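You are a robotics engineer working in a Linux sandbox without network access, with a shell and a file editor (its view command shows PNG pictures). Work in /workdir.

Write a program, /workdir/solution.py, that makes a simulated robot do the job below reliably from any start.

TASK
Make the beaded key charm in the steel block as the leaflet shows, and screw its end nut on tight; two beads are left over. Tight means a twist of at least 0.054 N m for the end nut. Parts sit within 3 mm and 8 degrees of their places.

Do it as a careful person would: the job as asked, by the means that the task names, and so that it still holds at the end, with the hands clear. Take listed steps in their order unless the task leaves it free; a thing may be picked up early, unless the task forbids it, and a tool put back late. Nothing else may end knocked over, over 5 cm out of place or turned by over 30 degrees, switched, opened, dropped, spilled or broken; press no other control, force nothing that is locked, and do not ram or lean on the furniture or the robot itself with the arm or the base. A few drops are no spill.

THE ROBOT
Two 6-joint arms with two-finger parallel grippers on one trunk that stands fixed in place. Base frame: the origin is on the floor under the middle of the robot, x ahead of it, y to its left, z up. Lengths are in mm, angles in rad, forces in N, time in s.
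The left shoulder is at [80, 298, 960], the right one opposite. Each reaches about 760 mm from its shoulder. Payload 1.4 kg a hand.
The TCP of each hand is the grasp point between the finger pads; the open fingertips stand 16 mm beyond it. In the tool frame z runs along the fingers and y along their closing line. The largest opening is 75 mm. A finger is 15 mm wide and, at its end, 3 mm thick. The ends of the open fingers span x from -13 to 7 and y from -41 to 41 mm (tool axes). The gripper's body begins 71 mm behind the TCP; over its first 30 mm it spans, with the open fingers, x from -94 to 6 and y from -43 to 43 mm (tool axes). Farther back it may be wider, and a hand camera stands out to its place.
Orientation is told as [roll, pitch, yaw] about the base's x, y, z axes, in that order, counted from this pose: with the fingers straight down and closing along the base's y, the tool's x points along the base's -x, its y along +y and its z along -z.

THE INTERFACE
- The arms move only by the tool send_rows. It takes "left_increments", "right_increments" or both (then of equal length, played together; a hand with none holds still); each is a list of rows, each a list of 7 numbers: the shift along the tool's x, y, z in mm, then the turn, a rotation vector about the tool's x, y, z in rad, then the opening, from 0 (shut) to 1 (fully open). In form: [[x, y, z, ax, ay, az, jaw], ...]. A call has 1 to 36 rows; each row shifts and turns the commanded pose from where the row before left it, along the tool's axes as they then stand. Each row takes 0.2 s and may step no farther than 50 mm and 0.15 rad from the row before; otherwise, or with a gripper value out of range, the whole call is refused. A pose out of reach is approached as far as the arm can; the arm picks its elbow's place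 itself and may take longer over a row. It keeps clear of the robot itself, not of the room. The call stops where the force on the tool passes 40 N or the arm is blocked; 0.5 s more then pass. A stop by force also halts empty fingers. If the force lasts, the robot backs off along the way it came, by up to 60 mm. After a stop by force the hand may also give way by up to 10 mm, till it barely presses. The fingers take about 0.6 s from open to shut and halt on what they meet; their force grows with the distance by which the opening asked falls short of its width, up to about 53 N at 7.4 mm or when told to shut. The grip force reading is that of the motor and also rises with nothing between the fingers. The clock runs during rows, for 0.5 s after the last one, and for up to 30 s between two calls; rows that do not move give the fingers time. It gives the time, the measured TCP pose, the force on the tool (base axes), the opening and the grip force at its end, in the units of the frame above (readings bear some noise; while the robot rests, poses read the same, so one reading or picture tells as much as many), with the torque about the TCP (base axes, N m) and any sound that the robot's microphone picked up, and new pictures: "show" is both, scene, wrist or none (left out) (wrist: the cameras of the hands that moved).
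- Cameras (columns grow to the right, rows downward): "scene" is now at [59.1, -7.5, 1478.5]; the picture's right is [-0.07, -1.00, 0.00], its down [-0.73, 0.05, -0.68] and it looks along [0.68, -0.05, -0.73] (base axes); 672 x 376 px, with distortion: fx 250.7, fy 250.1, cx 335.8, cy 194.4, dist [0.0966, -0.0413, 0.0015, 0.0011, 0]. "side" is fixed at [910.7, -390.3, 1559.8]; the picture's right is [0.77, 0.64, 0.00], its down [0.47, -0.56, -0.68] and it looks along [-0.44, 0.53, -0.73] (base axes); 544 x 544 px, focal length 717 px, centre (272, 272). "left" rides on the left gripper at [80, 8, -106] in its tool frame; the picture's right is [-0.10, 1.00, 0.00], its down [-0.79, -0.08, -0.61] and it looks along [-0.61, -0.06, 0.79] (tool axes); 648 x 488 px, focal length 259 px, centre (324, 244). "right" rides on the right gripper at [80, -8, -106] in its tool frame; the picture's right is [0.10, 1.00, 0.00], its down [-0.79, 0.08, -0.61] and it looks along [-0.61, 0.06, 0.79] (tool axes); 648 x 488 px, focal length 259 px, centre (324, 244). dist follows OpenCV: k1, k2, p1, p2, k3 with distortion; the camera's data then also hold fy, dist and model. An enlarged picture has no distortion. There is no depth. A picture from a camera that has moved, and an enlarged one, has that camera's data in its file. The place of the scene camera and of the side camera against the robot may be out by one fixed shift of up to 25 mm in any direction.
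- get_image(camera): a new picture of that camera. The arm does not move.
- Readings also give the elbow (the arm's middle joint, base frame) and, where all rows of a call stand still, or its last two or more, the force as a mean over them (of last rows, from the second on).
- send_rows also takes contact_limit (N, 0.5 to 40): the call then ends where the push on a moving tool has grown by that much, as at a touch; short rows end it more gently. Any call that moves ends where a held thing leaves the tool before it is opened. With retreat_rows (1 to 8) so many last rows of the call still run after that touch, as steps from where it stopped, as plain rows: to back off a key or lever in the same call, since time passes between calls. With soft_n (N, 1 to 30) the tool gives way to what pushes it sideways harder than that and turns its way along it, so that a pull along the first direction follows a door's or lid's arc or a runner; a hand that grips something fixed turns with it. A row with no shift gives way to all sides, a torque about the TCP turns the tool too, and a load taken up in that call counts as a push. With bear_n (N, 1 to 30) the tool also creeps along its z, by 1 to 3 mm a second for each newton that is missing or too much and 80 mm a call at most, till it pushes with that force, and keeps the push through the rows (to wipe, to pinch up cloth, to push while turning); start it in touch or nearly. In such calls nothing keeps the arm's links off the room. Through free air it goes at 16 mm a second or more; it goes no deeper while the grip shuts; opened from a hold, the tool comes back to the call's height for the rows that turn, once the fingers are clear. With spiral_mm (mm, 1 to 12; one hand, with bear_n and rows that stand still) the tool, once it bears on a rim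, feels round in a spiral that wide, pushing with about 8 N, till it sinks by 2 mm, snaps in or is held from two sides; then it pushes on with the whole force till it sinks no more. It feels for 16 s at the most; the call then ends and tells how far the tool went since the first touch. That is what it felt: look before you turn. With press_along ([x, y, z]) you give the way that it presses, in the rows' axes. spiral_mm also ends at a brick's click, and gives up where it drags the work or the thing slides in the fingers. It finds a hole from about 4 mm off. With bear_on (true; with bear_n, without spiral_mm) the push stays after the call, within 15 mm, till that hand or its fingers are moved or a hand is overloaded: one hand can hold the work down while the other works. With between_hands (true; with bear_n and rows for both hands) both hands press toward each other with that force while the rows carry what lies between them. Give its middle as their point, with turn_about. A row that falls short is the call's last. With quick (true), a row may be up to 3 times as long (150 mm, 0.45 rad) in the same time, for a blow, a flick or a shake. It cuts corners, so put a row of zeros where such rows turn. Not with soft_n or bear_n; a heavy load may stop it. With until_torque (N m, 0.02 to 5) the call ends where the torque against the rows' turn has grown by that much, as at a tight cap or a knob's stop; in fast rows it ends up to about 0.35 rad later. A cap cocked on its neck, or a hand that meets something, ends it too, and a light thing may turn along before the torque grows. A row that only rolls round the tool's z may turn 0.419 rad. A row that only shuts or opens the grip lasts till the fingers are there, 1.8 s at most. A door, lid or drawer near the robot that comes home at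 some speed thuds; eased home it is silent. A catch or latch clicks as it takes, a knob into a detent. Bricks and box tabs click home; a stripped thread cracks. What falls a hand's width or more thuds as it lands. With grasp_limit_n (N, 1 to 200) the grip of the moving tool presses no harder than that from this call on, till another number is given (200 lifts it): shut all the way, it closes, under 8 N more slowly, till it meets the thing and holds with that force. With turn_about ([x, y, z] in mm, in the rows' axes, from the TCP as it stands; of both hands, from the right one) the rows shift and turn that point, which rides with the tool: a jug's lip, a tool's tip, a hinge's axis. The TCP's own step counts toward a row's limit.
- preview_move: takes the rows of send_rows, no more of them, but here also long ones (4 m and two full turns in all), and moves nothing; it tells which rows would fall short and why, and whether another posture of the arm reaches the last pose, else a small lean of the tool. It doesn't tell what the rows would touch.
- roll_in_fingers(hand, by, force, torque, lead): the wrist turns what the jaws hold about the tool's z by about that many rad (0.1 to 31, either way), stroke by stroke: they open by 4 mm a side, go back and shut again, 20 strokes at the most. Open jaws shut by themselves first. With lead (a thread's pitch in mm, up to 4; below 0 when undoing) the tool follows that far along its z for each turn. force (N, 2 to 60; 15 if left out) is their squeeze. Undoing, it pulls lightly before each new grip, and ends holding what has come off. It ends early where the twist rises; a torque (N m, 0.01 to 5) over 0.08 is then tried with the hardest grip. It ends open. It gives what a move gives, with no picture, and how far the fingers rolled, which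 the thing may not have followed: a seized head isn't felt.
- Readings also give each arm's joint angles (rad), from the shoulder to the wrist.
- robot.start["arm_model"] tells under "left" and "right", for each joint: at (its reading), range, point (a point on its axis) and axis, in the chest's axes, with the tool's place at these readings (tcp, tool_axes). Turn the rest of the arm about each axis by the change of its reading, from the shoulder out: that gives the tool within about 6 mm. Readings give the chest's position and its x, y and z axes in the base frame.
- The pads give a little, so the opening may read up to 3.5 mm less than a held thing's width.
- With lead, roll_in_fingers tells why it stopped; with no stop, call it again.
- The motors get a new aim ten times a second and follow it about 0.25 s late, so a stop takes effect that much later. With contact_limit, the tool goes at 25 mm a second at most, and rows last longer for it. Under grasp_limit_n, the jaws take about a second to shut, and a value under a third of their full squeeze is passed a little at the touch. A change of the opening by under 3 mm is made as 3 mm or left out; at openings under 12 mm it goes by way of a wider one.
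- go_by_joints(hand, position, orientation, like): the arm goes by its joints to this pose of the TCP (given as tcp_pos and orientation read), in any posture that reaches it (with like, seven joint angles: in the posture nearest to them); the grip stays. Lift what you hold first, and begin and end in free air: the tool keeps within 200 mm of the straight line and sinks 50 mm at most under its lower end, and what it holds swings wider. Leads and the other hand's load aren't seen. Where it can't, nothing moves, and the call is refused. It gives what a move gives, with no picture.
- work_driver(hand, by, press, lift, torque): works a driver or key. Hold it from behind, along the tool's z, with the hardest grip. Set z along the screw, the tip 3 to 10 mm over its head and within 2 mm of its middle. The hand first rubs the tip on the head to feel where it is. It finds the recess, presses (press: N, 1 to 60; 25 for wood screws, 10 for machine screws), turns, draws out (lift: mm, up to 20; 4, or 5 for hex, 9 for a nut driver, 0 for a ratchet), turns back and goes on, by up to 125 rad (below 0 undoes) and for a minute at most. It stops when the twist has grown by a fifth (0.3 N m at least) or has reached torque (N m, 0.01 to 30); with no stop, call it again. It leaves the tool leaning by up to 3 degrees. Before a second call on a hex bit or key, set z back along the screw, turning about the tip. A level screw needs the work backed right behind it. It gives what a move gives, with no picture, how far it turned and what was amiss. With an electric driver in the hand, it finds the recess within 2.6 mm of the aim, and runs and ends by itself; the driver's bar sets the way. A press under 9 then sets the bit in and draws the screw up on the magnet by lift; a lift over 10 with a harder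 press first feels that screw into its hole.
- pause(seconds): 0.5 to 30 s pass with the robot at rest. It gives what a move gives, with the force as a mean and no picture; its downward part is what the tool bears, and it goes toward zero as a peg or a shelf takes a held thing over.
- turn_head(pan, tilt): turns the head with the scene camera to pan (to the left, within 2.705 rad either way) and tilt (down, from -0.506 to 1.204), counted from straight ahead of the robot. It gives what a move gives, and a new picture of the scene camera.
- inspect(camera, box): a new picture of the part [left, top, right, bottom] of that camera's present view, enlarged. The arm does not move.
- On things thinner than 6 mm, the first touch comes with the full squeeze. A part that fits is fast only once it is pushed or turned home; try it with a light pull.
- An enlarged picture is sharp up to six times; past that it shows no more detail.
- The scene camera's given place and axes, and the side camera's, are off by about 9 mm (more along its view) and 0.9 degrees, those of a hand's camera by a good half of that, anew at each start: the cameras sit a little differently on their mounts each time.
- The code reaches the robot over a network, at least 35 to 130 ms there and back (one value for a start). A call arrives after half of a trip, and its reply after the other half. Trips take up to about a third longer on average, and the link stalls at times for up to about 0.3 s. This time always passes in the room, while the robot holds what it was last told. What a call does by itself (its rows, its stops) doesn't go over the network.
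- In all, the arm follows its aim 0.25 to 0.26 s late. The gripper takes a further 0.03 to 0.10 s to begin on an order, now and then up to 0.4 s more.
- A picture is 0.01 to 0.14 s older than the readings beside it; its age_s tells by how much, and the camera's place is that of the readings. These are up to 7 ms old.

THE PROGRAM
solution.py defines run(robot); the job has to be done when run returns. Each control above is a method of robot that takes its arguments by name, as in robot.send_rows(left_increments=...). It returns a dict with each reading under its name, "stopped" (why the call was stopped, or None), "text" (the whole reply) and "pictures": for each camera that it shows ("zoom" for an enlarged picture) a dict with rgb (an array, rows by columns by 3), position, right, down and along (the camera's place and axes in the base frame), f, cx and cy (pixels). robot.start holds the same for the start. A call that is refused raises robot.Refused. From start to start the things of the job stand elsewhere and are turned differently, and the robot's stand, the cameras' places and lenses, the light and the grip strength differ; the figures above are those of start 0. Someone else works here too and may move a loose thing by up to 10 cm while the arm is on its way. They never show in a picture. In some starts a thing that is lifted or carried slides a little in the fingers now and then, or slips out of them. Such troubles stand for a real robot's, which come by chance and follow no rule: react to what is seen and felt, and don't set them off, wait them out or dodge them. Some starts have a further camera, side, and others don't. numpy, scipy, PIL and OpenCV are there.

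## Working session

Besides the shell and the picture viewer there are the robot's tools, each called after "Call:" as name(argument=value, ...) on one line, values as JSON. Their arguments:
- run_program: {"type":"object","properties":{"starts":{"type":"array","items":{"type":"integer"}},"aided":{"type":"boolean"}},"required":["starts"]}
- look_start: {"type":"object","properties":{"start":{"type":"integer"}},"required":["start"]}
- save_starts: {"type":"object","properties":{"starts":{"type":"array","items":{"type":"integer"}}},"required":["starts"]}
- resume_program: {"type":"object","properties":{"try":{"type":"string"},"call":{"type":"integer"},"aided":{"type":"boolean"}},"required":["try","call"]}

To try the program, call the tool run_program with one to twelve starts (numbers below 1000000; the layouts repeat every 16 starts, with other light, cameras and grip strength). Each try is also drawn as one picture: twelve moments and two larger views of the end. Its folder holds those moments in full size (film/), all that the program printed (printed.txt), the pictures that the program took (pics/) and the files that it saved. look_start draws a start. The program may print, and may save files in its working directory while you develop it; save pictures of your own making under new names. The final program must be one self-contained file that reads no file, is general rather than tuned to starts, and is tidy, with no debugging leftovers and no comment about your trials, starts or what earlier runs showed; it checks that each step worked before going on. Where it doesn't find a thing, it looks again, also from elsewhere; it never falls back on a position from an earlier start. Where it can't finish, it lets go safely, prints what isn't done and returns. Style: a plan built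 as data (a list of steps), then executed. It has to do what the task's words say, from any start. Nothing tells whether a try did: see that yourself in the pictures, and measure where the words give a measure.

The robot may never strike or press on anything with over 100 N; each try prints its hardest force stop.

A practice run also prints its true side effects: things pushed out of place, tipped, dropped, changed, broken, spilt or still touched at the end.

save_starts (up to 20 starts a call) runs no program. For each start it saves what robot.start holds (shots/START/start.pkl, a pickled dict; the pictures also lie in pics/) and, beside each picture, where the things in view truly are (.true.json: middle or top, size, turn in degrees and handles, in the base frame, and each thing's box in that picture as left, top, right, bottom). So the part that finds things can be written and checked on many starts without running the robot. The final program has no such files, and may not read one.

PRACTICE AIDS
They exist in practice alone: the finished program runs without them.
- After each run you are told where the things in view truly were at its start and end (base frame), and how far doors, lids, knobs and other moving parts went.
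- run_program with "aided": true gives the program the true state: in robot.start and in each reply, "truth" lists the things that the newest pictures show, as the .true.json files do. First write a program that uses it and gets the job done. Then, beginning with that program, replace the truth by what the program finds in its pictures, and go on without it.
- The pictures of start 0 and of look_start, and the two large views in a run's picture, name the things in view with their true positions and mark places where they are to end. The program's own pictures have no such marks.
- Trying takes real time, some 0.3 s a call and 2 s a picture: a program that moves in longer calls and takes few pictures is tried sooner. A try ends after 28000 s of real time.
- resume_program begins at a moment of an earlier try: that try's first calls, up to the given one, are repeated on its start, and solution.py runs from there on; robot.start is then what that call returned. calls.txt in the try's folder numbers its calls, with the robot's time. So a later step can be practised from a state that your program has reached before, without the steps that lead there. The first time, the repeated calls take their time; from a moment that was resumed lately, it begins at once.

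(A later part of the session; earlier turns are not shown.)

```bash
cd /workdir && cat src/60_room.py src/70_arm.py
```

```text
# ---------------------------------------------------------------------------------- what is where

# Across a finger, from its tip back: z, least x, greatest x, thickness (tool axes).
FINGER = np.array([(16, -5.7, 6.1, 2.5), (10, -11, 6.5, 3), (3, -17, 7, 4), (-5, -24, 7.5, 5), (-15, -34, 8, 6.5),
                   (-28, -49, 9.5, 12), (-42, -72, 11, 18), (-56, -95, 12, 26), (-70, -95, 12, 30)], float)
# The rest of the hand as balls: x, y, z, radius.
HAND = np.array([(x, y, -88, 20) for x in (-80, -55, -30, -5) for y in (-40, 0, 40)]
                + [(-44, 0, z, 34) for z in (-120, -150, -180)] + [(x, 0, -122, 16) for x in (5, 30, 55)]
                + [(86, y, -117, 19) for y in (-8, 8)], float)
LINK_RADIUS = 42.0
# The robot's trunk, shoulders and neck as prisms, and how far to each side of the block the table is clear.
TRUNK = [[0, 0, 0, 190, 400, 0, 885], [40, 0, 0, 20, 300, 75, 1040], [0, 0, 0, 0, 0, 70, 2000]]
CLEAR_WIDTH = 585.0


def finger_points(rows, opening, side, step):
    return np.array([(x, side * (opening / 2 + y), z) for z, low, high, thickness in rows
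                     for x in np.linspace(low, high, int((high - low) / step(z)) + 2) for y in (0, thickness)])


def finger_solids(opening, side):
    return [finger_points(rows, opening, side, lambda z: 100) for rows in (FINGER[:5], FINGER[4:])]


@lru_cache
def hand_balls(opening):
    fingers = np.concatenate([finger_points(FINGER, opening, side, lambda z: 7 + (16 - z) / 4) for side in (1, -1)])
    return np.concatenate([np.c_[fingers, np.clip(1.5 - fingers[:, 2] / 15, 1.5, 4.5)], HAND])


def gaps(points, prisms):
    """How far points are from prisms that stand on the floor: x, y, heading, half length and width, rounding, top."""
    x, y, angle, length, width, rounding, top = np.asarray(prisms, np.float32).T
    points = points.astype(np.float32)[..., None, :]
    dx, dy = points[..., 0] - x, points[..., 1] - y
    a = np.abs(dx * np.cos(angle) + dy * np.sin(angle)) - length
    b = np.abs(dy * np.cos(angle) - dx * np.sin(angle)) - width
    beside = np.hypot(np.maximum(a, 0), np.maximum(b, 0)) + np.minimum(np.maximum(a, b), 0) - rounding
    above = points[..., 2] - top
    return (np.hypot(np.maximum(beside, 0), np.maximum(above, 0)) + np.minimum(np.maximum(beside, above), 0)).min(-1)


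def box(pose, length, width, height):
    return [*pose.p[:2], heading(pose.R[:, 0]), length / 2, width / 2, 0, TABLE + height]


def post(place, radius, top):
    return [*place[:2], 0, 0, 0, radius, top]


@dataclass(eq=False)
class Part:
    """A part on the table, or in a hand (then its pose is in the tool's axes).

    Of a studied one the hole is known; a caught one may have taken on the rod's thread, and must not be lifted.
    """
    kind: Kind
    pose: Pose
    studied: bool = False
    caught: bool = False
    taken_at: Pose = None
    mishaps: int = 0

    def prisms(self):
        if self.kind is BAR:
            return [post(p, 9 if z < 10 else 4, p[2] + 4) for z in range(-12, 114, 10) for p in [self.pose.at(z * UP)]]
        points = self.pose.place(self.kind.points)
        return [post(self.pose.p, norm((points - self.pose.p)[:, :2]).max(), points[:, 2].max())]

    @property
    def standing(self):
        return self.kind is BAR and self.pose.z[2] > 0.9

    @property
    def middle(self):
        return self.pose.at(self.kind.middle)

    def balls(self):
        return np.c_[self.pose.place(self.kind.balls[:, :3]), self.kind.balls[:, 3]]


@dataclass
class Room:
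    """The things as they were last seen.

    stack lists what is in the block, from the bar up; doubts lists kinds, places where they gave trouble, and weights.
    """
    landmarks: list = field(default_factory=list)
    leaflet: Pose = None
    stand: Pose = None
    parts: list = field(default_factory=list)
    strays: list = field(default_factory=list)
    stack: list = field(default_factory=list)
    doubts: list = field(default_factory=list)

    @property
    def block(self):
        return self.landmarks[0][1]

    @property
    def seat(self):
        """The bar's pose when it is in the slot."""
        return self.block.moved(BLOCK_SIZE[2] * UP)

    @property
    def beads(self):
        return self.stack[1:len(BEADS) + 1]

    @property
    def filled(self):
        """How high the beads reach over the seat."""
        return COLLAR + sum(kind.height for kind in self.beads)

    def update_landmarks(self, found):
        """Takes over the poses of those landmarks that have been moved."""
        for k, (shape, known) in enumerate(self.landmarks):
            seen = min((pose for other, pose in found if other is shape), key=lambda pose: norm(pose.p - known.p))
            if norm(seen.p - known.p) > 5 or abs(dot(seen.R[:, 0], known.R[:, 1])) > 0.05:
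                seen = slid(seen, [0, 0, np.pi * (dot(seen.R[:, 0], known.R[:, 0]) < 0)])
                if self.stand is not None and norm(self.stand.p - known.p) < 70:
                    self.stand = seen @ known.inverse() @ self.stand
                self.landmarks[k] = shape, seen

    def place_of(self, kind):
        """The pose that the next part will have."""
        height = ROD + NUT_ENDS + THREAD_TURNS * PITCH if kind is NUT else self.filled + kind.height / 2
        return self.seat.moved(UP * height * (kind is not BAR))

    def ground(self, margin=0.0):
        """The table and the boards, these made wider by a margin."""
        size = np.add(BOARD_SIZE, [2 * margin, 2 * margin, 0])
        return [[0, 0, 0, 3000, 3000, 0, TABLE]] + [box(pose, *size) for _, pose in self.landmarks[1:]]

    def level(self, points):
        """The height of the table, board or block under points."""
        flat = points * [1, 1, 0]
        on_board, on_block = (gaps(flat, prisms) for prisms in (self.ground()[1:], [box(self.block, *BLOCK_SIZE)]))
        return TABLE + np.maximum(BOARD_SIZE[2] * (on_board < -1.5), BLOCK_SIZE[2] * (on_block < -4))

    def on_ground(self, view, uv, lift):
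        """Where the lines of sight through these pixels pass so high over the table, a board or the block."""
        places = view.on_level(uv, TABLE + lift)
        for height in (TABLE + BOARD_SIZE[2], TABLE + BLOCK_SIZE[2]):
            higher = view.on_level(uv, height + lift)
            places = np.where((self.level(higher) >= height)[:, None], higher, places)
        return places

    def resting(self, kind, pose):
        """The pose lowered or raised until the part just lies on the ground."""
        points = pose.place(kind.points)
        return pose.moved((self.level(points) - points[..., 2]).max(-1)[..., None] * UP)

    def grounded(self, kind, seen, doubt):
        """Where on the last line of sight a part lies: by its size (good to doubt mm), other views and the ground."""
        R = seen.poses.R[0]
        for even in (np.sign(R[2, 2]) * UP, unit(R[:, 2] * [1, 1, 0])) * (kind is not BAR):
            if dot(R[:, 2], even) > np.cos(rad(11)):
                R = swing(R[:, 2], even) @ R
        places = Pose(seen.poses.p[-1] + np.arange(-30, 30, 0.25)[:, None] * seen.sights[-1], R)
        off = places.p[:, None] - seen.poses.p
        along = dot(off, seen.sights)
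        misfit = ((along / doubt) ** 2 + dot(off, off) - along ** 2).sum(1)
        height = (places.p - self.resting(kind, places).p)[:, 2]
        return places[(misfit + np.minimum((height / 1.2) ** 2, 9)).argmin()]

    def grey(self, views):
        """The colour of the bare table in these views."""
        x, y = grid(np.arange(-150, 111, 10), np.arange(-400, 401, 10))
        points = self.block.p + np.stack([x, y, 0 * x], 1)
        points = points[gaps(points, self.ground()[1:]) > 12]
        colours = [sample(view.rgb, view.project(points))[view.shows(points)] for view in views]
        return np.median(np.concatenate(colours), 0)

    def bounds(self):
        """The robot's trunk, and fences to both sides of the block."""
        return TRUNK + [[0, self.block.p[1] + (CLEAR_WIDTH + 500) * s, 0, 2000, 500, 0, 2000] for s in (1, -1)]

    def doubt(self, kind, place):
        return sum(weight for other, where, weight in self.doubts if other is kind and norm(where - place) < 15)

    def obstacles(self, without=None):
        """The bounds and all that stands on the ground."""
        prisms = self.bounds() + [box(self.block, *BLOCK_SIZE)] if self.landmarks else list(TRUNK)
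        if not self.parts:
            prisms += [box(pose, *BOARD_SIZE[:2], 150) for _, pose in self.landmarks[1:] if not self.stack]
        if self.leaflet is not None:
            prisms += [box(self.leaflet @ Pose([back + 90, 0, 0]), 180, 430, height)
                       for back, height in ((-3, 30), (5, 90), (22, 160), (42, 290))]
        if self.stand is not None:
            prisms.append(box(self.stand, 32, 16, 18))
        if self.stack:
            prisms += [post(self.seat.p, 2.5, self.seat.p[2] + ROD)]
            heights = self.seat.p[2] + COLLAR + np.cumsum([0] + [kind.height for kind in self.stack[1:]])
            prisms += [post(self.seat.p, max(kind.width / 2, 8), top) for kind, top in zip(self.stack, heights)]
        prisms += [post(place, 12, TABLE + 26) for place in self.strays]
        return prisms + [prism for part in self.parts if part is not without for prism in part.prisms()]

    def rod_top(self):
        """The upper end of the rod with the beads that are near it; its origin is the rod's tip."""
        solids, low = [], COLLAR - ROD
        for kind in self.beads:
            if low > -45:
                solids += [solid + (low + kind.height / 2) * UP for solid in kind.shape.solids]
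            low += kind.height
        return Shape(solids + [rod(max(low, -40), 0)] * (NUT not in self.stack))

    def backdrop(self):
        """The solids that a search of the table has to leave out."""
        solids = [self.seat.place(rectangle(18, 6, 0))]
        if self.leaflet is not None:
            corners = np.array([(0, 210, 0), (0, -210, 0), (90, 210, 290), (90, -210, 290)], float)
            solids.append(self.leaflet.place(corners))
        if self.stand is not None:
            solids.append(self.stand.place(prism(28, 14, -16, 0)))
        solids += [part.pose.place(solid) for part in self.parts if part.kind is BAR for solid in BAR.shape.solids]
        if self.stack:
            solids += [self.seat.place(lathe([(14, 0), (14, self.filled)])), self.seat.place(rod(0))]
        return solids


# ---------------------------------------------------------------------------------- moving an arm

MOST_ROWS = 36
ROW_SHIFT, ROW_TURN = 38.0, 0.13
JOINT_LAG = np.array([2.0, 5.8, 3.3, 4.0, 4.4, 3.3]) / 1000


def read_pose(reply, side):
    roll, pitch, yaw = reply[side + '_orientation']
    return Pose(reply[side + '_tcp_pos'], about(2, yaw) @ about(1, pitch) @ about(0, roll) @ DOWNWARD)


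def zoom_box(lens, uv, least):
    """The box of a camera's picture, of the same shape as the whole, that takes in these pixels."""
    size = np.array(lens['rgb'].shape[1::-1], float)
    share = np.clip(((uv.max(0) - uv.min(0)) / size).max(), least / size[0], 1)
    corner = np.clip((uv.max(0) + uv.min(0) - share * size) / 2, 0, (1 - share) * size)
    return [int(v) for v in np.r_[corner, corner + share * size]]


def around(point, radius):
    return point + radius * np.r_[EYE, -EYE]


class Arm:
    """One arm with its hand and camera. Poses are true ones, unless they are called read or sent."""

    def __init__(self, robot, side, room):
        self.robot, self.side, self.room = robot, side, room
        self.other = self.held = None
        self.failures = []
        picture = robot.start['pictures'][side]
        self.lens = picture
        self.calibration = Calibration(side, read_pose(robot.start, side).inverse() @ camera_pose(picture))
        self.grey = None
        self.jaw = robot.start[side + '_opening']
        self.note(robot.start)
        self.anchor()

    def note(self, reply):
        self.read = read_pose(reply, self.side)
        self.q = joints_for(self.side, self.read)
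        self.opening, self.squeeze = reply[self.side + '_opening'], reply[self.side + '_finger_force']

    def anchor(self):
        """Takes the arm to be commanded to where it is."""
        self.sent, self.target = self.read, self.tool

    @property
    def tool(self):
        return self.calibration.tool(self.q)

    @property
    def camera(self):
        return self.calibration.camera(self.q)

    @property
    def load(self):
        return self.tool @ self.held.pose

    def grips(self, kind):
        return self.squeeze > 2.5 and self.opening > 0.25 * kind.thinnest

    def check_grip(self):
        """Fingers that have lost their squeeze close on the part again if it is still between them."""
        if self.held and not self.grips(self.held.kind):
            self.note(self.robot.pause(seconds=1.5))
            if not self.grips(self.held.kind):
                name, self.held = self.held.kind.name, None
                raise Trouble(f'the {name} has slipped from the fingers')

    def command(self, path, pace=1.0, still=1, **options):
        """Runs through a list of joint angles, leading each joint by as much as friction holds it back."""
        rows = []
        for before, q in zip([self.q, *path], path):
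            start, end = self.sent, tool_at(self.side, q + JOINT_LAG * np.clip((q - before) / 0.003, -1, 1))
            count = int(max(norm(end.p - start.p) / ROW_SHIFT, norm(turn_of(start.R.T @ end.R)) / ROW_TURN) / pace) + 1
            for k in range(1, count + 1):
                pose = start.toward(end, k / count)
                step, self.sent = self.sent.inverse() @ pose, pose
                rows.append([*step.p, *turn_of(step.R)])
            self.target = self.calibration.tool(q)
        rows = [[*map(float, row), float(np.clip(self.jaw / FULL_OPENING, 0, 1))] for row in rows + [[0] * 6] * still]
        for first in range(0, len(rows), MOST_ROWS):
            try:
                reply = self.robot.send_rows(**{self.side + '_increments': rows[first:first + MOST_ROWS]}, **options)
            except self.robot.Refused:
                self.anchor()
                raise
            self.note(reply)
            stopped = reply['stopped'] or 'out of reach' in reply['text'] and 'it fell short'
            if stopped:
                self.anchor()
            self.check_grip()
            if reply['stopped'] and 'until_torque' in options:
                break
            if stopped:
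                raise Trouble(f'the {self.side} arm did not get there: {stopped}')
        return reply

    def reach(self, pose):
        """The joint angles for a pose that the arm is to go to."""
        q = self.calibration.joints(pose)
        if joint_room(q, -1.04) < -0.02:
            raise Trouble(f'the {self.side} arm cannot reach there')
        return q

    def move(self, *poses, **options):
        """Moves straight from pose to pose."""
        path = [self.reach(pose) for pose in poses]
        if self.distance_to_other(np.array(path), self.opening, self.held).min() < 12:
            self.other.park()
        return self.command(path, **options)

    def shift(self, by, **options):
        """Moves straight by so much, or as far that way as the arm can."""
        poses = self.target.moved(np.linspace(1, 0.1, 19)[:, None] * by)
        poses = poses[joint_room(self.calibration.joints(poses), -1.0) > 0]
        if len(poses):
            self.move(poses[0], **options)

    def steer(self, way=np.zeros(3)):
        """Makes up, in the coming commands, for a share of the tool's present lag, except along the way."""
        lag = self.target.p - self.tool.p
        self.sent = Pose(self.sent.p - 0.3 * (lag - way * dot(lag, way)),
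                         turn(0.3 * turn_of(self.tool.R @ self.target.R.T)) @ self.sent.R)

    def settle(self, goal, within):
        """Moves straight to a pose in free air, and again if the tool comes to rest too far from it."""
        for _ in range(4):
            self.move(goal, still=0)
            self.steer()
            if norm(goal.p - self.tool.p) < within and norm(turn_of(goal.R @ self.tool.R.T)) < 0.015:
                break

    def creep(self, goal, way, step, guided=0.0, press=6.5):
        """Goes along the way to the goal in short steps, steered by the readings but for the last guided mm.

        Gives the distance that is left, if something holds the tool back by press mm.
        """
        for _ in range(40):
            left, lag = dot(goal.p - self.tool.p, way), dot(self.target.p - self.tool.p, way)
            if left < 0.8 or lag > press:
                break
            self.move(goal.moved(way * (lag - left + min(step, left))), still=0)
            if dot(goal.p - self.tool.p, way) > guided:
                self.steer(way)
        return left

    def ease(self, way):
        """Stops pressing along the way."""
        lag = dot(self.target.p - self.tool.p, way)
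        if lag > 3:
            self.move(self.target.moved(-lag * way), still=0)

    def circle(self, radius, twist):
        """Rubs the held part round its place in two circles, turning it to and fro by twist degrees."""
        middle, angles = self.target, np.linspace(0, 4 * np.pi, 17)
        turned = middle.turned(about(2, rad(twist) * np.sin(1.5 * angles)), self.load.p)
        self.move(*turned.moved(radius * about(2, angles)[..., 0]), middle)

    def open(self, opening):
        self.held, self.jaw = None, min(opening, FULL_OPENING)
        self.command([], still=2)

    def release(self):
        """Opens the fingers and draws them back."""
        self.open(self.opening + 16)
        self.shift(10 * UP - 45 * self.target.z)

    def close(self, force):
        self.jaw = 0.0
        self.command([], still=2, grasp_limit_n=force)

    # ------------------------------------------------------------------ keeping clear

    def balls(self, q, opening, held=None):
        """The forearm, the hand and what it holds as balls, at these joint angles: centres and radii."""
        local = hand_balls(round(opening))
        local = local if held is None else np.concatenate([local, held.balls()])
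        (_, elbow, wrist, flange), _ = arm_chain(self.side, q + self.calibration.offsets)
        links = np.stack([elbow + share * (wrist - elbow) for share in (0, 0.25, 0.5, 0.75, 1)] + [flange], -2)
        return (np.concatenate([self.calibration.tool(q).place(local[:, :3]), links], -2),
                np.r_[local[:, 3], np.full(6, LINK_RADIUS)])

    def clearance(self, q, prisms, opening, held=None):
        centres, radii = self.balls(q, opening, held)
        return (gaps(centres, prisms) - radii).min(-1)

    def distance_to_other(self, q, opening, held=None):
        centres, radii = self.balls(q, opening, held)
        theirs, their_radii = self.other.balls(self.other.q, self.other.opening, self.other.held)
        apart = cdist(centres.reshape(-1, 3), theirs) - their_radii
        return (apart.min(1).reshape(centres.shape[:-1]) - radii).min(-1)

    def back_off(self):
        """Frees a hand that is close to something: it lifts what it holds, clear of the rod, or else draws back."""
        room = self.room
        clearance = self.clearance(self.q, room.ground() + room.obstacles(), self.opening, self.held)
        if self.held and not self.held.caught and clearance < 12 + self.held.kind.slack:
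            to_tip = room.seat.at(ROD * UP) - self.load.p
            threaded = max(to_tip[2], 0) if room.stack and norm(to_tip[:2]) < 15 else 0
            self.shift(UP * (25 + threaded + self.held.kind.slack), pace=0.4)
        elif clearance < 12:
            self.release()

    def leg(self, start, end):
        """Joint angles from start to end, about a row apart."""
        a, b = tool_at(self.side, start), tool_at(self.side, end)
        size = max(np.abs(end - start).max() / 0.11, norm(b.p - a.p) / 30, norm(turn_of(a.R.T @ b.R)) / 0.11)
        return start + np.linspace(0, 1, int(size) + 2)[1:, None] * (end - start)

    def route(self, end):
        """A path of joint angles to end that keeps clear of everything: straight, or by way of raised poses."""
        prisms, opening = self.room.ground() + self.room.obstacles(), max(self.opening, self.jaw)
        berth = 12 if self.other.held else 45

        def room_at(q):
            return np.minimum(self.clearance(q, prisms, opening, self.held),
                              self.distance_to_other(q, opening, self.held) - berth)

        def detours(q):
            tool = self.calibration.tool(q)
            up, back = grid((35, 70, 120, 180), (0, 60, 130))
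            outward = unit((tool.p - arm_base(self.side)) * [1, 1, 0])
            raised = self.calibration.joints(tool.moved(up[:, None] * UP - back[:, None] * outward))
            return [q] + list(raised[joint_room(raised) > 0.03])

        ends = [(tool_at(self.side, q).p, room_at(q)) for q in (self.q, end)]
        if ends[1][1] < 0:
            return None

        @lru_cache(None)
        def clear(start, stop):
            path = self.leg(np.array(start), np.array(stop))
            path = np.concatenate([path, (path + np.r_[[start], path[:-1]]) / 2])
            tips = tool_at(self.side, path).p
            needed = np.min([room - 1.5 + 0.15 * np.maximum(norm(tips - p) - 35, 0) for p, room in ends], 0)
            return bool((room_at(path) >= np.minimum(needed, 16)).all())

        ready = self.calibration.joints(Pose([290, 300 * SIDES[self.side], 1010], hand(0.0, 0.4)))
        routes = [[self.q, a, *via, b, end] for a in detours(self.q) for b in detours(end) for via in ([], [ready])]
        for stops in sorted(routes, key=lambda stops: np.abs(np.diff(stops, axis=0)).max(1).sum()):
            legs = [(a, b) for a, b in zip(stops, stops[1:]) if a is not b]
            if all(clear(tuple(a), tuple(b)) for a, b in legs):
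                return np.concatenate([self.leg(a, b) for a, b in legs])
        return None

    def travel(self, goal, jaw=None, **options):
        """Takes the tool to a pose through free air; the other arm makes way if it has to."""
        end = self.reach(goal)
        self.jaw = self.jaw if jaw is None else jaw
        path = self.route(end)
        if path is None and not self.other.held and not self.other.parked:
            self.other.park()
            path = self.route(end)
        if path is None:
            raise Trouble(f'the {self.side} arm finds no free way')
        reply = self.command(path, **options)
        self.steer()
        return reply

    @property
    def parking(self):
        """Out of the head camera's way; a hand that holds something stays over the table."""
        room, sign = self.room, SIDES[self.side]
        x, z = (room.block.p[0] - 110, 880 + self.held.kind.slack) if self.held else (235, 1000)
        y = min(440, sign * room.block.p[1] + CLEAR_WIDTH - 110) if room.landmarks else 350
        return Pose([x, sign * y, z], DOWNWARD)

    @property
    def parked(self):
        return norm(self.tool.p - self.parking.p) < 40

    def park(self):
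        if not self.parked:
            path = self.route(self.calibration.joints(self.parking))
            if path is None:
                raise Trouble(f'the {self.side} arm finds no free way back')
            self.command(path)

    # ------------------------------------------------------------------ looking

    def faces(self, point):
        """Whether a point is near, and in the part of the picture beyond the fingertips."""
        u, v, depth = self.camera.local(point)
        return 0 < depth < 330 and abs(u / depth) < 0.7 and -0.8 < v / depth < -0.15

    def sees_colour(self, kind, seen):
        """Whether the last view, one of this hand, shows the colour of that kind of part."""
        colour = colour_at(seen.views[-1], seen.poses.p[-1], self.grey)
        least = min(colour_misfit(other, colour) for other in CHARM + LEFT_OVER)
        return kind is BAR or colour_misfit(kind, colour) < min(least, 3) + 2

    def photo(self, points):
        """An enlarged picture of these points, without the hand's own fingers."""
        uv = View.of(self.lens, self.camera).project(points)
        picture = self.robot.inspect(camera=self.side, box=zoom_box(self.lens, uv, 108))['pictures']['zoom']
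        fingers = [self.tool.place(solid) for side in (1, -1) for solid in finger_solids(self.opening, side)]
        return View.of(picture, self.camera).without(fingers, 0.5)


class Head:
    """The head and its camera; error is how that camera truly sits against its given pose."""

    def __init__(self, robot):
        self.robot, self.error = robot, np.zeros(6)
        self.lens = self.aimed = None

    def aim(self, pan, tilt):
        if self.aimed != (pan, tilt):
            self.aimed, self.lens = (pan, tilt), self.robot.turn_head(pan=pan, tilt=tilt)['pictures']['scene']

    @property
    def given(self):
        return camera_pose(self.lens)

    def photo(self, point, width):
        """An enlarged picture round a point; width is that of the view over its distance."""
        lens, pose = self.lens, self.given.nudged(self.error)
        flat = pose.local(point)[:2] / pose.local(point)[2]
        flat = flat * np.polyval([lens['dist'][1], lens['dist'][0], 1], dot(flat, flat))
        part = zoom_box(lens, lens['f'] * flat[None] + [lens['cx'], lens['cy']], width * lens['f'])
        return View.of(self.robot.inspect(camera='scene', box=part)['pictures']['zoom'], pose)
```

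```bash
cd /workdir && cat src/80_plan.py
```

```text
# ---------------------------------------------------------------------------------- choosing grips and poses

# Where between the fingers the middle of a part lies best (tool axes), and by how much the tool may stay higher.
HOLD = np.array([0, 0, 10.0])
RAISES = np.array([0, 1.5, 3, 4.5, 5.5, 6.5])
FLIP = Pose(np.zeros(3), about(0, np.pi))
HOVER = 17.0
RELAY_COST = 3.5
# How far a part is pushed when it has to be, and the least x to which it may be pushed.
SHOVE, NEAREST = 40.0, 320.0
FIRST_TURN = rad(70)


def reach_cost(arm, tool):
    """What speaks against a pose of the tool: joints near their limits, a low camera, and trouble in such a pose."""
    room = joint_room(arm.calibration.joints(tool))
    again = sum(np.exp(-(norm(tool.p - failed.p) / 90) ** 2 - ((tool.R - failed.R) ** 2).sum((-1, -2)) / 0.3)
                for failed in arm.failures)
    cost = excess(-room, -0.3, 0.17) + excess(-camera_height(tool), -38, 10) + np.minimum(again, 1)
    return np.where(room > 0.07, cost, np.inf)


def camera_height(tool):
    return tool.at(HAND[-1, :3])[..., 2] - TABLE


def excess(value, free, scale):
    return (np.maximum(value - free, 0) / scale) ** 2


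def lean_of(tool):
    return np.degrees(np.arctan2(-tool.R[..., 2, 0], -tool.R[..., 2, 2]))


def low_end(kind):
    """How far under its origin a part ends."""
    return -kind.points[:, 2].min()


def hold_cost(point):
    """What speaks against holding a thing by this point, which is in the tool's axes: being near the pad's edge."""
    x, z = point[..., 0], point[..., 2]
    margin = np.minimum(np.minimum(17 - z, 7.3 - x), 0.75 * (x + 7.5) + 0.66 * (17 - z))
    return np.where(margin > 1.5, excess(-margin, -7, 4.2), np.inf)


def closing_lines(part):
    """The ways to close on a part: tool axes, the point between the fingers, the width there and a cost."""
    kind, pose = part.kind, part.pose
    level = swing(UP, unit(pose.z + [1e-6, 0, 0])) @ about(2, heading(pose.z))
    across = level @ hand(*grid(rad(np.arange(0, 360, 10)), rad(np.arange(-180, 180, 7.5))))
    if kind is BAR:
        return [(across, pose.at(z * UP), kind.width, cost) for z, cost in ((48, 0), (70, 1), (25, 2), (95, 2))]
    flip, spin = grid(rad([90, -90]), rad(np.arange(0, 360, 15)))
    return [(across, pose.p, 2 * norm(kind.points[:, :2]).max(), 0),
            (level @ about(2, spin) @ about(0, flip), pose.p, kind.height, 1)]


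def hand_clearance(tools, opening, prisms):
    balls = hand_balls(round(opening))
    return (gaps(tools.place(balls[:, :3]), prisms) - balls[:, 3]).min(-1)


def grips(arm, part, direct_only=False):
    """The ways in which an arm can take a part.

    Gives the tool's poses, the openings, the costs, and the costs with the part taken straight to its place.
    """
    ground, obstacles = arm.room.ground(2.5) + [box(arm.room.block, *BLOCK_SIZE)], arm.room.obstacles(part)
    wider_ground = arm.room.ground(8)
    found = []
    for axes, centre, width, cost in closing_lines(part):
        axes = axes[(axes[:, 2, 2] < -0.35) & (np.abs(axes[:, 2, 1]) < 0.45)]
        tools = Pose(centre - rotate(axes, HOLD), axes)
        tools = tools[np.isfinite(reach_cost(arm, tools))]
        axes = tools.R[np.isfinite(delivery_cost(arm, part, tools))] if direct_only else tools.R
        tools = Pose(centre - rotate(axes[:, None], HOLD) + RAISES[:, None] * UP, axes[:, None])
        cost = (cost + hold_cost(tools.inverse().at(centre)) + (axes[:, None, 2, 1] / 0.2) ** 2
                + reach_cost(arm, tools) + reach_cost(arm, tools.moved(60 * UP)))
        cost[hand_clearance(tools, width, ground) < 0.5] = np.inf
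        best = np.arange(len(axes)), cost.argmin(1)
        tools, cost = tools[best][np.isfinite(cost[best])], cost[best][np.isfinite(cost[best])]
        cost += 0.8 * (hand_clearance(tools, width + 6, wider_ground) < 0)
        for gap, narrow in ((6.5, 0), (3.5, 1.2)):
            room = np.minimum(*(hand_clearance(tools, opening, obstacles) for opening in (width, width + 2 * gap)))
            fits = (room > 0.5) & (hand_clearance(tools, width + 2 * gap, ground) > 0.2)
            found.append((tools.p[fits], tools.R[fits], np.full(fits.sum(), width + 2 * gap),
                          (cost + narrow + excess(-room, -6, 4))[fits]))
    places, axes, openings, costs = map(np.concatenate, zip(*found))
    return Pose(places, axes), openings, costs, costs + delivery_cost(arm, part, Pose(places, axes))


def deliveries(arm, kind, holds):
    """For parts that lie so in the tool: the tool's poses over the place where they go, and their costs."""
    spins = about(2, rad([0, 180] if kind is BAR else np.arange(0, 360, 10)))
    places = arm.room.seat @ Pose((HOVER + kind.slack + low_end(kind) + ROD * (kind is not BAR)) * UP, spins)
    if not kind.one_way:
        places = Pose(places.p[0], np.concatenate([places.R, places.R @ FLIP.R]))
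    tools = places[None] @ holds.inverse()[:, None]
    cost = np.full(tools.p.shape[:-1], np.inf)
    likely = (np.abs(tools.R[..., 2, 1]) < 0.3) & (lean_of(tools) > -35) & (lean_of(tools) < 105)
    over, under = tools[likely], tools[likely].moved(-(36 + kind.slack) * UP)
    cost[likely] = (reach_cost(arm, over) + reach_cost(arm, under) + excess(np.abs(lean_of(over) - 40), 10, 20)
                    + 0.8 * ((heading(-over.R[..., 0] + over.z) / rad(40) + 1.6 * SIDES[arm.side]) ** 2)
                    + np.where(camera_height(under) < 40, np.inf, 0))
    if kind is NUT:
        cost[likely] += reach_cost(arm, under.turned(about(2, -FIRST_TURN), arm.room.seat.p))
    return tools, cost


def delivery_cost(arm, part, tools):
    return deliveries(arm, part.kind, tools.inverse() @ part.pose)[1].min(1, initial=np.inf)


def free_spots(arm):
    """A few places on bare, even ground where the arm can put a part down."""
    room = arm.room
    x, y = grid(np.arange(-135, 61, 15), np.arange(-330, 331, 15))
    points = room.block.p + np.stack([x, y, 0 * x], 1)
    distance = norm((points - arm_base(arm.side))[:, :2])
    even = np.abs(gaps(points * [1, 1, 0], room.ground()[1:])) > 26
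    space = np.minimum(gaps(points, room.obstacles()), 75)
    merit, spots = np.where(even & (space > 35), space - 0.4 * np.abs(distance - 350), -np.inf), []
    while len(spots) < 4 and np.isfinite(merit.max()):
        spots.append(points[merit.argmax()])
        merit[norm(points - spots[-1]) < 65] = -np.inf
    return [np.r_[spot[:2], room.level(spot)] for spot in spots]


def laid(room, kind, spot, axes):
    """The pose of a part with these axes whose middle lies on a spot."""
    return room.resting(kind, Pose(spot, axes) @ Pose(-kind.middle))


@lru_cache(maxsize=2000)
def prospect(arm, kind, spot, yaw, spin, tilt):
    """What it will cost to take a part to its place from a spot where it lies turned like this."""
    part = Part(kind, laid(arm.room, kind, spot, lying(yaw, spin, tilt)))
    return grips(arm, part, direct_only=True)[3].min(initial=12.0)


def set_down(arm, kind, holds):
    """The best way to put a part down that lies in the tool in one of these ways, to take it afresh.

    Gives the cost for each of the holds, and the tool's pose.
    """
    room, obstacles = arm.room, arm.room.obstacles()
    best, chosen = np.full(len(holds), np.inf), [None] * len(holds)
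    turned = hand(*grid(rad(np.arange(0, 360, 15)), rad(np.arange(-30, 46, 15)))) @ holds.R[:, None]
    tilt = degrees_between(turned[..., 2], UP)
    rest = np.round(tilt / 90) * 90
    which, how = np.nonzero((np.abs(tilt - rest) < 17) & ((rest == 90) | (kind is not BAR)))
    tilt, rest, turned = tilt[which, how], rest[which, how], turned[which, how]
    yaw = np.round(np.degrees(heading(turned[..., 2])) / 15) * 15 % (360 if kind.one_way else 180) * (rest == 90)
    spin = np.round(np.degrees(np.arctan2(turned[:, 2, 1], -turned[:, 2, 0])) / 15) * 15 % 180 * (kind is BAR)
    balls = hand_balls(round(kind.width + 12))
    for spot in free_spots(arm):
        poses = laid(room, kind, spot, turned)
        tools = poses.moved(UP) @ holds[which].inverse()
        drop = np.maximum(spot[2] + 1 - (tools.place(balls[:, :3])[..., 2] - balls[:, 3]).min(-1), 0)
        tools = tools.moved(drop[:, None] * UP)
        cost = (reach_cost(arm, tools) + reach_cost(arm, tools.moved(50 * UP))
                + (drop / 3) ** 2 + ((tilt - rest) / 17) ** 2)
        cost[gaps(poses.place(kind.balls[:, :3]), obstacles).min(-1) < 18] = np.inf
        for k in np.argsort(cost)[:(cost < 8).sum()]:
            if cost[k] < best[which[k]]:
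                cost[k] += prospect(arm, kind, tuple(spot), yaw[k], spin[k], rest[k] if kind.one_way else rest[k] % 180)
            if (cost[k] < best[which[k]]
                    and arm.clearance(arm.calibration.joints(tools[k]), obstacles, kind.width + 12) > 6):
                best[which[k]], chosen[which[k]] = cost[k], tools[k]
    return best, chosen


@dataclass
class Grip:
    arm: Arm
    part: Part
    tool: Pose
    opening: float
    cost: float

    @property
    def way(self):
        """The direction of approach: as nearly downward as the fingers can slide past the part."""
        closing = self.tool.R[:, 1]
        return unit(closing * closing[2] - UP)

    def before(self, distance):
        return self.tool.moved(-distance * self.way)


def best_grip(arms, parts, like=None):
    """The best grip on one of these parts, with a preference for one like an earlier choice; None if there is none."""
    options = []
    found = [(arm, part, *grips(arm, part)) for arm in arms for part in parts]
    best_direct = min(direct.min(initial=np.inf) for *_, direct in found)
    for arm, part, tools, openings, costs, totals in found:
        if best_direct > RELAY_COST + 1 and len(tools):
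            some = np.argsort(costs + 0.3 * np.cos(np.arange(len(costs))))[:120]
            onward = set_down(arm, part.kind, tools[some].inverse() @ part.pose)[0]
            totals[some] = np.minimum(totals[some], costs[some] + RELAY_COST + onward)
        if like is not None and len(tools):
            totals = totals + np.minimum(2 * norm(turn_of(tools.R @ like.tool.R.T)), 1)
        totals = totals + norm(part.pose.p - arm_base(arm.side)) / 300
        options += [Grip(arm, part, tools[k], openings[k], totals[k]) for k in np.argsort(totals)[:1]]
    return min((grip for grip in options if np.isfinite(grip.cost)), key=lambda grip: grip.cost, default=None)


def best_shove(arms, part):
    """How to push a part into the open with shut fingers: the arm, the tool's pose beside the part, and the push."""
    room, balls, options = arms[0].room, part.balls(), []
    others, ground = room.obstacles(part), room.ground()
    axes = hand(*grid(rad(np.arange(-150, 151, 15)), rad(np.arange(0, 61, 15)), rad([-25, 0, 25])))
    level = room.level(part.middle)
    radius = 3 if part.kind is BAR else part.prisms()[0][5]
    for way in about(2, rad(np.arange(0, 360, 22.5)))[..., 0]:
        track = balls[:, :3] + np.linspace(0, SHOVE, 9)[:, None, None] * way
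        space = (gaps(track, others) - balls[:, 3]).min(1)
        uphill = room.level(track[:, len(balls) // 2] + radius * way).max() > level
        if space.min() < min(space[0], 0) - 2 or uphill or way[0] < 0 and track[..., 0].min() < NEAREST:
            continue
        tip = np.r_[(part.middle - (radius + 12) * way)[:2], max(level + 5, part.middle[2] - 2)]
        tools, push = Pose(tip - 16 * axes[..., 2], axes), (12 + SHOVE) * way
        clear = np.min([hand_clearance(tools.moved(share * push), 2, others + ground + part.prisms() * (share == 0))
                        for share in (0, 0.25, 0.5, 0.75, 1)], 0)
        for arm in arms:
            cost = (reach_cost(arm, tools.moved(50 * UP)) + reach_cost(arm, tools.moved(push))
                    + way[0] - min(space[-1], 30) / 10 + np.where(clear > 1, 0, np.inf)
                    + abs(dot(way, part.pose.z)) * 3 * (part.kind is BAR))
            options.append((cost.min(), arm, tools[cost.argmin()], push))
    cost, *shove = min(options, key=lambda option: option[0], default=[np.inf])
    if not np.isfinite(cost):
        raise Trouble(f'no hand can get at the {part.kind.name}')
    return shove


def viewpoint(arm, point, beside, angle, slope, near, distances=(200, 240, 290, 350)):
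    """A pose from which the arm's camera has a free view of a point.

    It looks down by about slope degrees, and about angle degrees off the line of sight beside; near are joint angles.
    """
    yaw, lean, distance = grid(rad(np.arange(-150, 151, 10)), rad(np.arange(-15, 76, 7.5)), distances)
    axes = hand(yaw, lean)
    sight = rotate(axes, about(1, rad(-21))[:, 2])
    tools = Pose(point - distance[:, None] * sight - rotate(axes, arm.calibration.eye.p), axes)
    q = arm.calibration.joints(tools)
    cost = (reach_cost(arm, tools) + ((degrees_between(sight, beside) - angle) / 11) ** 2 + ((distance - 200) / 90) ** 2
            + ((90 - degrees_between(sight, -UP) - slope) / 15) ** 2 + np.nan_to_num(np.abs(q - near).max(1)))
    prisms = arm.room.ground() + arm.room.obstacles()
    order = np.argsort(cost)[:min(np.isfinite(cost).sum(), 400)]
    for k in order:
        line = point - np.arange(45, distance[k], 12)[:, None] * sight[k]
        theirs, radii = arm.other.balls(arm.other.q, arm.other.opening)
        if (arm.clearance(q[k], prisms, arm.jaw) > 22 and gaps(line, prisms).min() > 11
                and (not arm.other.held or arm.distance_to_other(q[k], arm.jaw) > 35
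                     and (cdist(line, theirs) - radii).min() > 13)):
            return tools[k]
    raise Trouble(f'the {arm.side} hand finds no free view')


def stations(arm, count=6):
    """Joint angles of very different poses, high over the table, from which the camera shows the block and a board."""
    sign, block = SIDES[arm.side], arm.room.block.p
    board = max((pose.p for _, pose in arm.room.landmarks[1:]), key=lambda p: sign * p[1])
    x, y, z, yaw, lean, roll = grid(np.arange(240, 481, 40), sign * np.arange(-40, 321, 60), (945, 1010),
                                    rad(np.arange(-120, 121, 20)), rad(np.arange(0, 61, 15)), rad([-15, 0, 15]))
    tools = Pose(np.stack([x, y, z], 1), hand(yaw, lean, roll))
    q, cameras = arm.calibration.joints(tools), tools @ arm.calibration.eye
    usable = (joint_room(q) > 0.15) & (x < block[0] + 20)
    for point, margin in ((block, 0.17), (board, 0.13)):
        local = cameras.inverse().at(point)
        u, v = (local[:, :2] / local[:, 2:]).T
        usable &= (local[:, 2] > 0) & (np.abs(u) < 1) & (np.abs(v + 0.55) < 0.39 - margin) & (norm(local) < 430)
        usable &= unit(point - cameras.p)[:, 2] < -0.5
    usable[usable] = arm.clearance(q[usable], arm.room.obstacles(), FULL_OPENING) > 25
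    q, weight = q[usable], np.array([1.5, 1.5, 1.5, 1, 1, 0.6])
    if len(q) < count:
        raise Trouble(f'the {arm.side} hand cannot be brought to see the block')
    chosen, tour = [q[norm((q - q.mean(0)) * weight).argmax()]], [arm.q]
    while len(chosen) < count:
        chosen.append(q[cdist(q * weight, np.array(chosen) * weight).min(1).argmax()])
    while chosen:
        tour.append(chosen.pop(np.abs(np.array(chosen) - tour[-1]).max(1).argmin()))
    return tour[1:]


def stroke(arm, nut):
    """The tool's pose at the start of the longest clockwise stroke that the arm can make on the nut, and its angle."""
    step, prisms, options = rad(5), arm.room.ground() + arm.room.obstacles(), []
    for lean in (42, 35, 50, 25):
        axes = hand(np.arange(np.pi, -np.pi, -step), rad(lean))
        tools = Pose(nut - rotate(axes, [0, 0, 10.5]), axes)
        q = arm.calibration.joints(tools)
        usable = (joint_room(q) > 0.17) & (joint_room(arm.calibration.joints(tools.moved(-40 * tools.z))) > 0.05)
        usable[usable] = arm.clearance(q[usable], prisms, 40) > 9
        ends = np.flatnonzero(np.diff(np.r_[0, usable, 0])).reshape(-1, 2)
        for first, last in ends:
            spare = max(last - first - 25, 0)
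            options.append((tools[first + spare // 2], (last - first - 1 - spare) * step, abs(lean - 42) / 60))
    if not options:
        return None, 0.0
    return max(options, key=lambda option: option[1] - option[2])[:2]
```

```bash
cd /workdir && sed -n 1,270p src/90_job.py
```

```text
# ---------------------------------------------------------------------------------- the job

TABLE_MIDDLE = np.array([540.0, 20.0, TABLE])
NEAR_TILES = [(x, y, 0) for x in (75, -100) for y in (270, 0, -270)]
FAR_TILES = [(x, y, 0) for x, side in ((75, 530), (-100, 530), (220, 300), (-235, 135), (-235, 400))
             for y in (side, -side)]
BEAD_GRIP, NUT_GRIP, BAR_GRIP = 14.0, 22.0, 45.0
TIGHT = 0.13
# How far from where it is expected a held part or its place is sought.
NEAR, FAR = 6.5, 12.0


class Job:
    def __init__(self, robot):
        self.robot, self.room, self.head = robot, Room(), Head(robot)
        self.arms = [Arm(robot, side, self.room) for side in SIDES]
        self.arms[0].other, self.arms[1].other = self.arms[::-1]
        self.first_overview, self.offered = None, False

    @property
    def holder(self):
        return next((arm for arm in self.arms if arm.held), None)

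    def park(self):
        for arm in sorted(self.arms, key=lambda arm: -SIDES[arm.side] * arm.tool.p[1]):
            arm.park()

    # ------------------------------------------------------------------ finding things

    def overview(self):
        """A head picture of the table with the block and the boards in it."""
        for pan, tilt, width in ((0.0, 1.0, 1.25), (0.15, 0.9, 1.7), (-0.15, 1.1, 1.7)):
            self.head.aim(pan, tilt)
            view = self.head.photo(TABLE_MIDDLE + [30, 0, 0], width)
            found = find_landmarks(view, TABLE_MIDDLE, self.room.block.p if self.room.landmarks else None)
            if found:
                return view, found
        raise Trouble('the block and the boards are not to be seen')

    def tiles(self, offsets):
        return [self.head.photo(self.room.block.p + offset, 0.42) for offset in offsets]

    def calibrate(self):
        """Measures the head camera and both arms against the block and the boards."""
        room, head = self.room, self.head
        self.park()
        overview, found = self.overview()
        from_head = [Sighting(None, None, head.given, [edges for *_, edges in found])]
        room.landmarks, head.error, *_ = adjust(from_head, [landmark[:2] for landmark in found], {})
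        from_head += [Sighting(None, None, head.given, fit_landmarks(view, room.landmarks, (5, 3, 2))[0])
                      for view in self.tiles(NEAR_TILES)]
        room.landmarks, head.error, *_ = adjust(from_head, room.landmarks, {})
        overview.pose = head.given.nudged(head.error)
        room.leaflet = find_leaflet(overview, room.block)

        shots = []
        for arm in self.arms:
            for q in stations(arm):
                reply = arm.travel(arm.calibration.tool(q), FULL_OPENING, show='wrist')
                shots.append((arm.side, arm.q, reply['pictures'][arm.side]))
            arm.park()
        fitted = {arm.side: Calibration(arm.side, find_eye([p for side, _, p in shots if side == arm.side],
                                                           arm.calibration.eye)) for arm in self.arms}
        for matcher in (register, lambda view, landmarks: fit_landmarks(view, landmarks, (4, 2.5, 1.5))):
            from_hands = [Sighting(side, q, None, matcher(beyond_fingers(p, fitted[side].camera(q)), room.landmarks)[0])
                          for side, q, p in shots]
            room.landmarks, head.error, fitted, agreement = adjust(from_hands + from_head, room.landmarks, fitted)
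        for arm in self.arms:
            own = [(q, p, share) for (side, q, p), share in zip(shots, agreement) if side == arm.side]
            if sum(share > 4 for *_, share in own) < len(own) - 1:
                raise Trouble(f'the pictures of the {arm.side} hand do not agree')
            arm.calibration = fitted[arm.side]
            arm.grey = room.grey([beyond_fingers(p, arm.calibration.camera(q)) for q, p, _ in own])
        overview.pose = head.given.nudged(head.error)
        self.first_overview = overview

    def survey(self, thorough=False):
        """Finds all parts that are not yet in place. A thorough survey also looks farther out, and with both hands."""
        room = self.room
        self.park()
        overview, found = self.overview()
        room.update_landmarks([landmark[:2] for landmark in found])
        room.leaflet = find_leaflet(overview, room.block)
        grey = room.grey([overview])
        looks = [(view, grey) for view in self.tiles(NEAR_TILES + FAR_TILES * thorough)]
        for arm in self.arms * thorough:
            point = room.block.p + [30, 50 * SIDES[arm.side], 0]
            arm.travel(viewpoint(arm, point, hand(-SIDES[arm.side] * rad(60), rad(35))[:, 2], 0, 55, arm.q, (310, 350)))
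            looks.append((arm.photo(around(point, 100)), arm.grey))
            arm.park()
        kinds = CHARM[len(room.stack) + bool(self.holder):] + LEFT_OVER
        room.parts = self.find_bar(overview, [view for view, _ in looks]) if BAR in kinds else []
        kinds = [kind for kind in kinds if kind is not BAR]
        spots = [spot for view, its_grey in looks
                 for spot in find_spots(view.without(room.backdrop(), 2), its_grey, room, kinds)]
        found, room.strays = identify(spots, kinds, room, 0.3 if thorough else 0.42)
        room.parts += [Part(spot.kind, spot.pose) for spot in found]

    def find_bar(self, overview, tiles):
        """The bar, standing or else lying, as a list of one part or of none."""
        room = self.room
        pose = find_standing_bar(tiles, [board for _, board in room.landmarks[1:]])
        if pose is not None:
            room.stand = pose
            return [Part(BAR, pose)]
        pose = find_fallen_bar(overview, self.first_overview, room.block.p)
        if pose is None:
            return []
        view = self.head.photo(pose.at(BAR.middle), 0.3)
        yaws, spins = np.degrees(heading(pose.z)) + np.arange(-2, 3), (0, 45, 90, 135)
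        guesses = [Pose(pose.at(BAR.middle), lying(*grid(yaws + end, spins))) @ Pose(-BAR.middle) for end in (0, 180)]
        seen = max((observe([view], BAR.shape, some, 15, 0.03, 1) for some in guesses), key=lambda seen: seen.score)
        pose = seen.poses[0]
        collar, tip = room.on_ground(view, view.project(pose.place(np.outer([0, ROD], UP))), np.array([8, 2]))
        return [Part(BAR, Pose(collar, swing(pose.z, unit(tip - collar)) @ pose.R))] * bool(seen.quality[0] > 0.2)

    def locate(self, kind):
        """The parts of a kind that lie about. None may be missing once one has been offered to the rod."""
        needed = CHARM[len(self.room.stack):].count(kind) if self.offered else 1
        for last in (False, True):
            parts = [part for part in self.room.parts if part.kind is kind]
            if len(parts) >= needed:
                return parts
            if not last:
                self.survey(thorough=True)
        self.room.doubts.clear()
        raise Trouble(f'the {kind.name} is not to be found')

    def examine(self, arm, part, views):
        """Takes a close look at a part, to go with the views so far, and corrects its pose. Gives how it is seen."""
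        kind, pose, reach = part.kind, part.pose, 7 if views or part.studied else 14
        shape, turns = kind.shape, pose.R[None] if part.studied else kind.turns
        if part.standing:
            shape, turns = STANDING_BAR, swing(pose.z, directions(2, 6)) @ pose.R
        elif kind is BAR:
            spins = about(2, rad([0, 45, 90, 135]))
            turns = (pose.R @ swing(UP, directions(2.5, 10))[:, None] @ spins).reshape(-1, 3, 3)
        points = pose.place(kind.points)
        views = views + [arm.photo(np.concatenate([points + shift for shift in around(0, reach + 4)]))]
        seen = observe(views, shape, Pose(pose.p, turns), reach, 0.04 if kind is BAR else 0.12)
        if seen.quality.mean() < 0.24 or seen.quality.min() < 0.12 or not arm.sees_colour(kind, seen):
            self.room.doubts.append((kind, pose.p, 1.0))
            raise Trouble(f'the {kind.name} is not where it was seen')
        part.pose = self.room.grounded(kind, seen, 4)
        return seen

    def look_at(self, part, angle, views):
        """Examines a part with the nearer hand, from a side so many degrees round it."""
        arm = min(self.arms, key=lambda arm: norm(part.middle - arm_base(arm.side)))
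        sight = hand(heading(part.middle - arm_base(arm.side)) + rad(angle), rad(48))[:, 2]
        arm.travel(viewpoint(arm, part.middle, sight, 0, 42, arm.q))
        return self.examine(arm, part, views)

    def study(self, part):
        """Looks for the hole of a rounded part, from up to three sides; it is not where it would have been seen."""
        kind, views, turns = part.kind, [], part.kind.turns
        part.studied = False
        for angle in (0, 100, -100):
            seen = self.look_at(part, angle, views)
            views, axes = seen.views, find_hole(kind, seen.views[-1], seen.poses.p[-1])
            if axes is not None:
                turns = axes[None]
                break
            facing = dot(turns[..., 2], seen.sights[-1])
            turns = turns[(facing if kind.one_way else np.abs(facing)) < 0.55]
        if not len(turns):
            raise Trouble(f'the {kind.name} shows no hole')
        part.pose = self.room.grounded(kind, observe(views, kind.shape, Pose(part.pose.p, turns), 7), 4)
        part.studied = True

    # ------------------------------------------------------------------ taking parts

    def shove(self, part):
        """Pushes a part into the open with shut fingers."""
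        arm, tool, push = best_shove(self.arms, part)
        arm.open(2)
        arm.travel(tool.moved(35 * UP))
        arm.settle(tool.moved(20 * UP), 1.8)
        if arm.creep(tool, -UP, 6) < 3:
            arm.move(tool.moved(push), pace=0.1)
        arm.shift(40 * UP)

    def choose_grip(self, arms, parts, like=None):
        """The best grip for these arms. A part that neither hand can close on is pushed away, to be found afresh."""
        grip = best_grip(arms, parts, like)
        if grip is None:
            self.room.doubts.append((parts[0].kind, parts[0].pose.p, 0.15))
            if best_grip(self.arms, parts) is None:
                self.shove(parts[0])
            raise Trouble(f'the {parts[0].kind.name} could not be taken as it lay')
        return grip

    def pick_up(self, kind):
        parts = self.locate(kind)
        if kind.rounded:
            self.study(parts[0])
        elif best_grip(self.arms, parts) is None:
            self.look_at(parts[0], 0, [])
        grip = self.choose_grip(self.arms, parts)
        arm, part, hover = grip.arm, grip.part, grip.before(65)
        arm.jaw = grip.opening
        sight = unit(part.middle - (hover @ arm.calibration.eye).p)
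        arm.travel(viewpoint(arm, part.middle, sight, 32, 50, arm.calibration.joints(hover)))
        seen = self.examine(arm, part, [])
        grip = self.choose_grip([arm], [part], grip)
        for _ in range(3):
            arm.travel(grip.before(65), grip.opening)
            seen = self.examine(arm, part, seen.views[-1:])
            grip = self.choose_grip([arm], [part], grip)
            if norm(turn_of(grip.tool.R @ arm.tool.R.T)) < 0.5:
                break
        arm.travel(grip.before(26), grip.opening)
        arm.settle(grip.before(16), 1.8)
        arrived = arm.creep(grip.tool, grip.way, 6) < 3
        if arrived:
            arm.ease(grip.way)
            arm.close(BAR_GRIP if kind is BAR else BEAD_GRIP)
        if not arrived or not arm.grips(kind) or not 4 < grip.opening - arm.opening < 21:
            arm.open(grip.opening)
            arm.move(grip.before(45))
            self.room.doubts.append((kind, part.pose.p, 0.15))
            raise Trouble(f'the fingers missed the {kind.name}')
        self.room.parts.remove(part)
        self.offered = False
        hold = arm.tool.inverse() @ part.pose
        arm.held = Part(kind, hold.moved(-arm.tool.local(part.middle) * EYE[1]), taken_at=arm.tool)
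        arm.move(grip.before(20), grip.before(45))
        if kind.slack:
            arm.shift(kind.slack * UP)

    def put_down(self, arm, tool):
        part = arm.held
        arm.travel(tool.moved(22 * UP))
        arm.creep(tool, -UP, 7)
        pose = self.room.resting(part.kind, arm.load)
        arm.open(arm.opening + 13)
        self.room.parts.append(Part(part.kind, pose))
        arm.move(tool.moved(50 * UP))

    def take(self, kind):
        """Gets a part into a hand so that it can be put in its place; it may have to be laid down and taken anew."""
        prospect.cache_clear()
        for _ in range(4):
            if not self.holder:
                self.pick_up(kind)
            arm = self.holder
            direct = deliveries(arm, kind, arm.held.pose[None])[1].min() + 100 * (arm.held.mishaps > 1)
            if direct < RELAY_COST + 1:
                return arm
            (onward,), (tool,) = set_down(arm, kind, arm.held.pose[None])
            if direct < RELAY_COST + onward + 1:
                return arm
            if tool is None:
                break
            self.put_down(arm, tool)
        raise Trouble(f'the {kind.name} cannot be brought upright')

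    # ------------------------------------------------------------------ putting parts in place

    def find_slide(self, arm):
        """Sees how far the held bar has slid in the fingers, and takes note of that."""
        load = arm.load
        slide, spin = grid(np.arange(-21, BAR.slack + 2, 3), rad(np.arange(0, 180, 22.5)))
        guesses = load @ Pose(-slide[:, None] * UP, about(2, spin))
        view = arm.photo(np.concatenate([around(guesses.p[end], 25) for end in (0, -1)]))
        seen = observe([view], BAR_FOOT, guesses, 4, 0.08, 3)
        if seen.quality[0] < 0.3:
            raise Trouble('the bar is not made out in the fingers')
```

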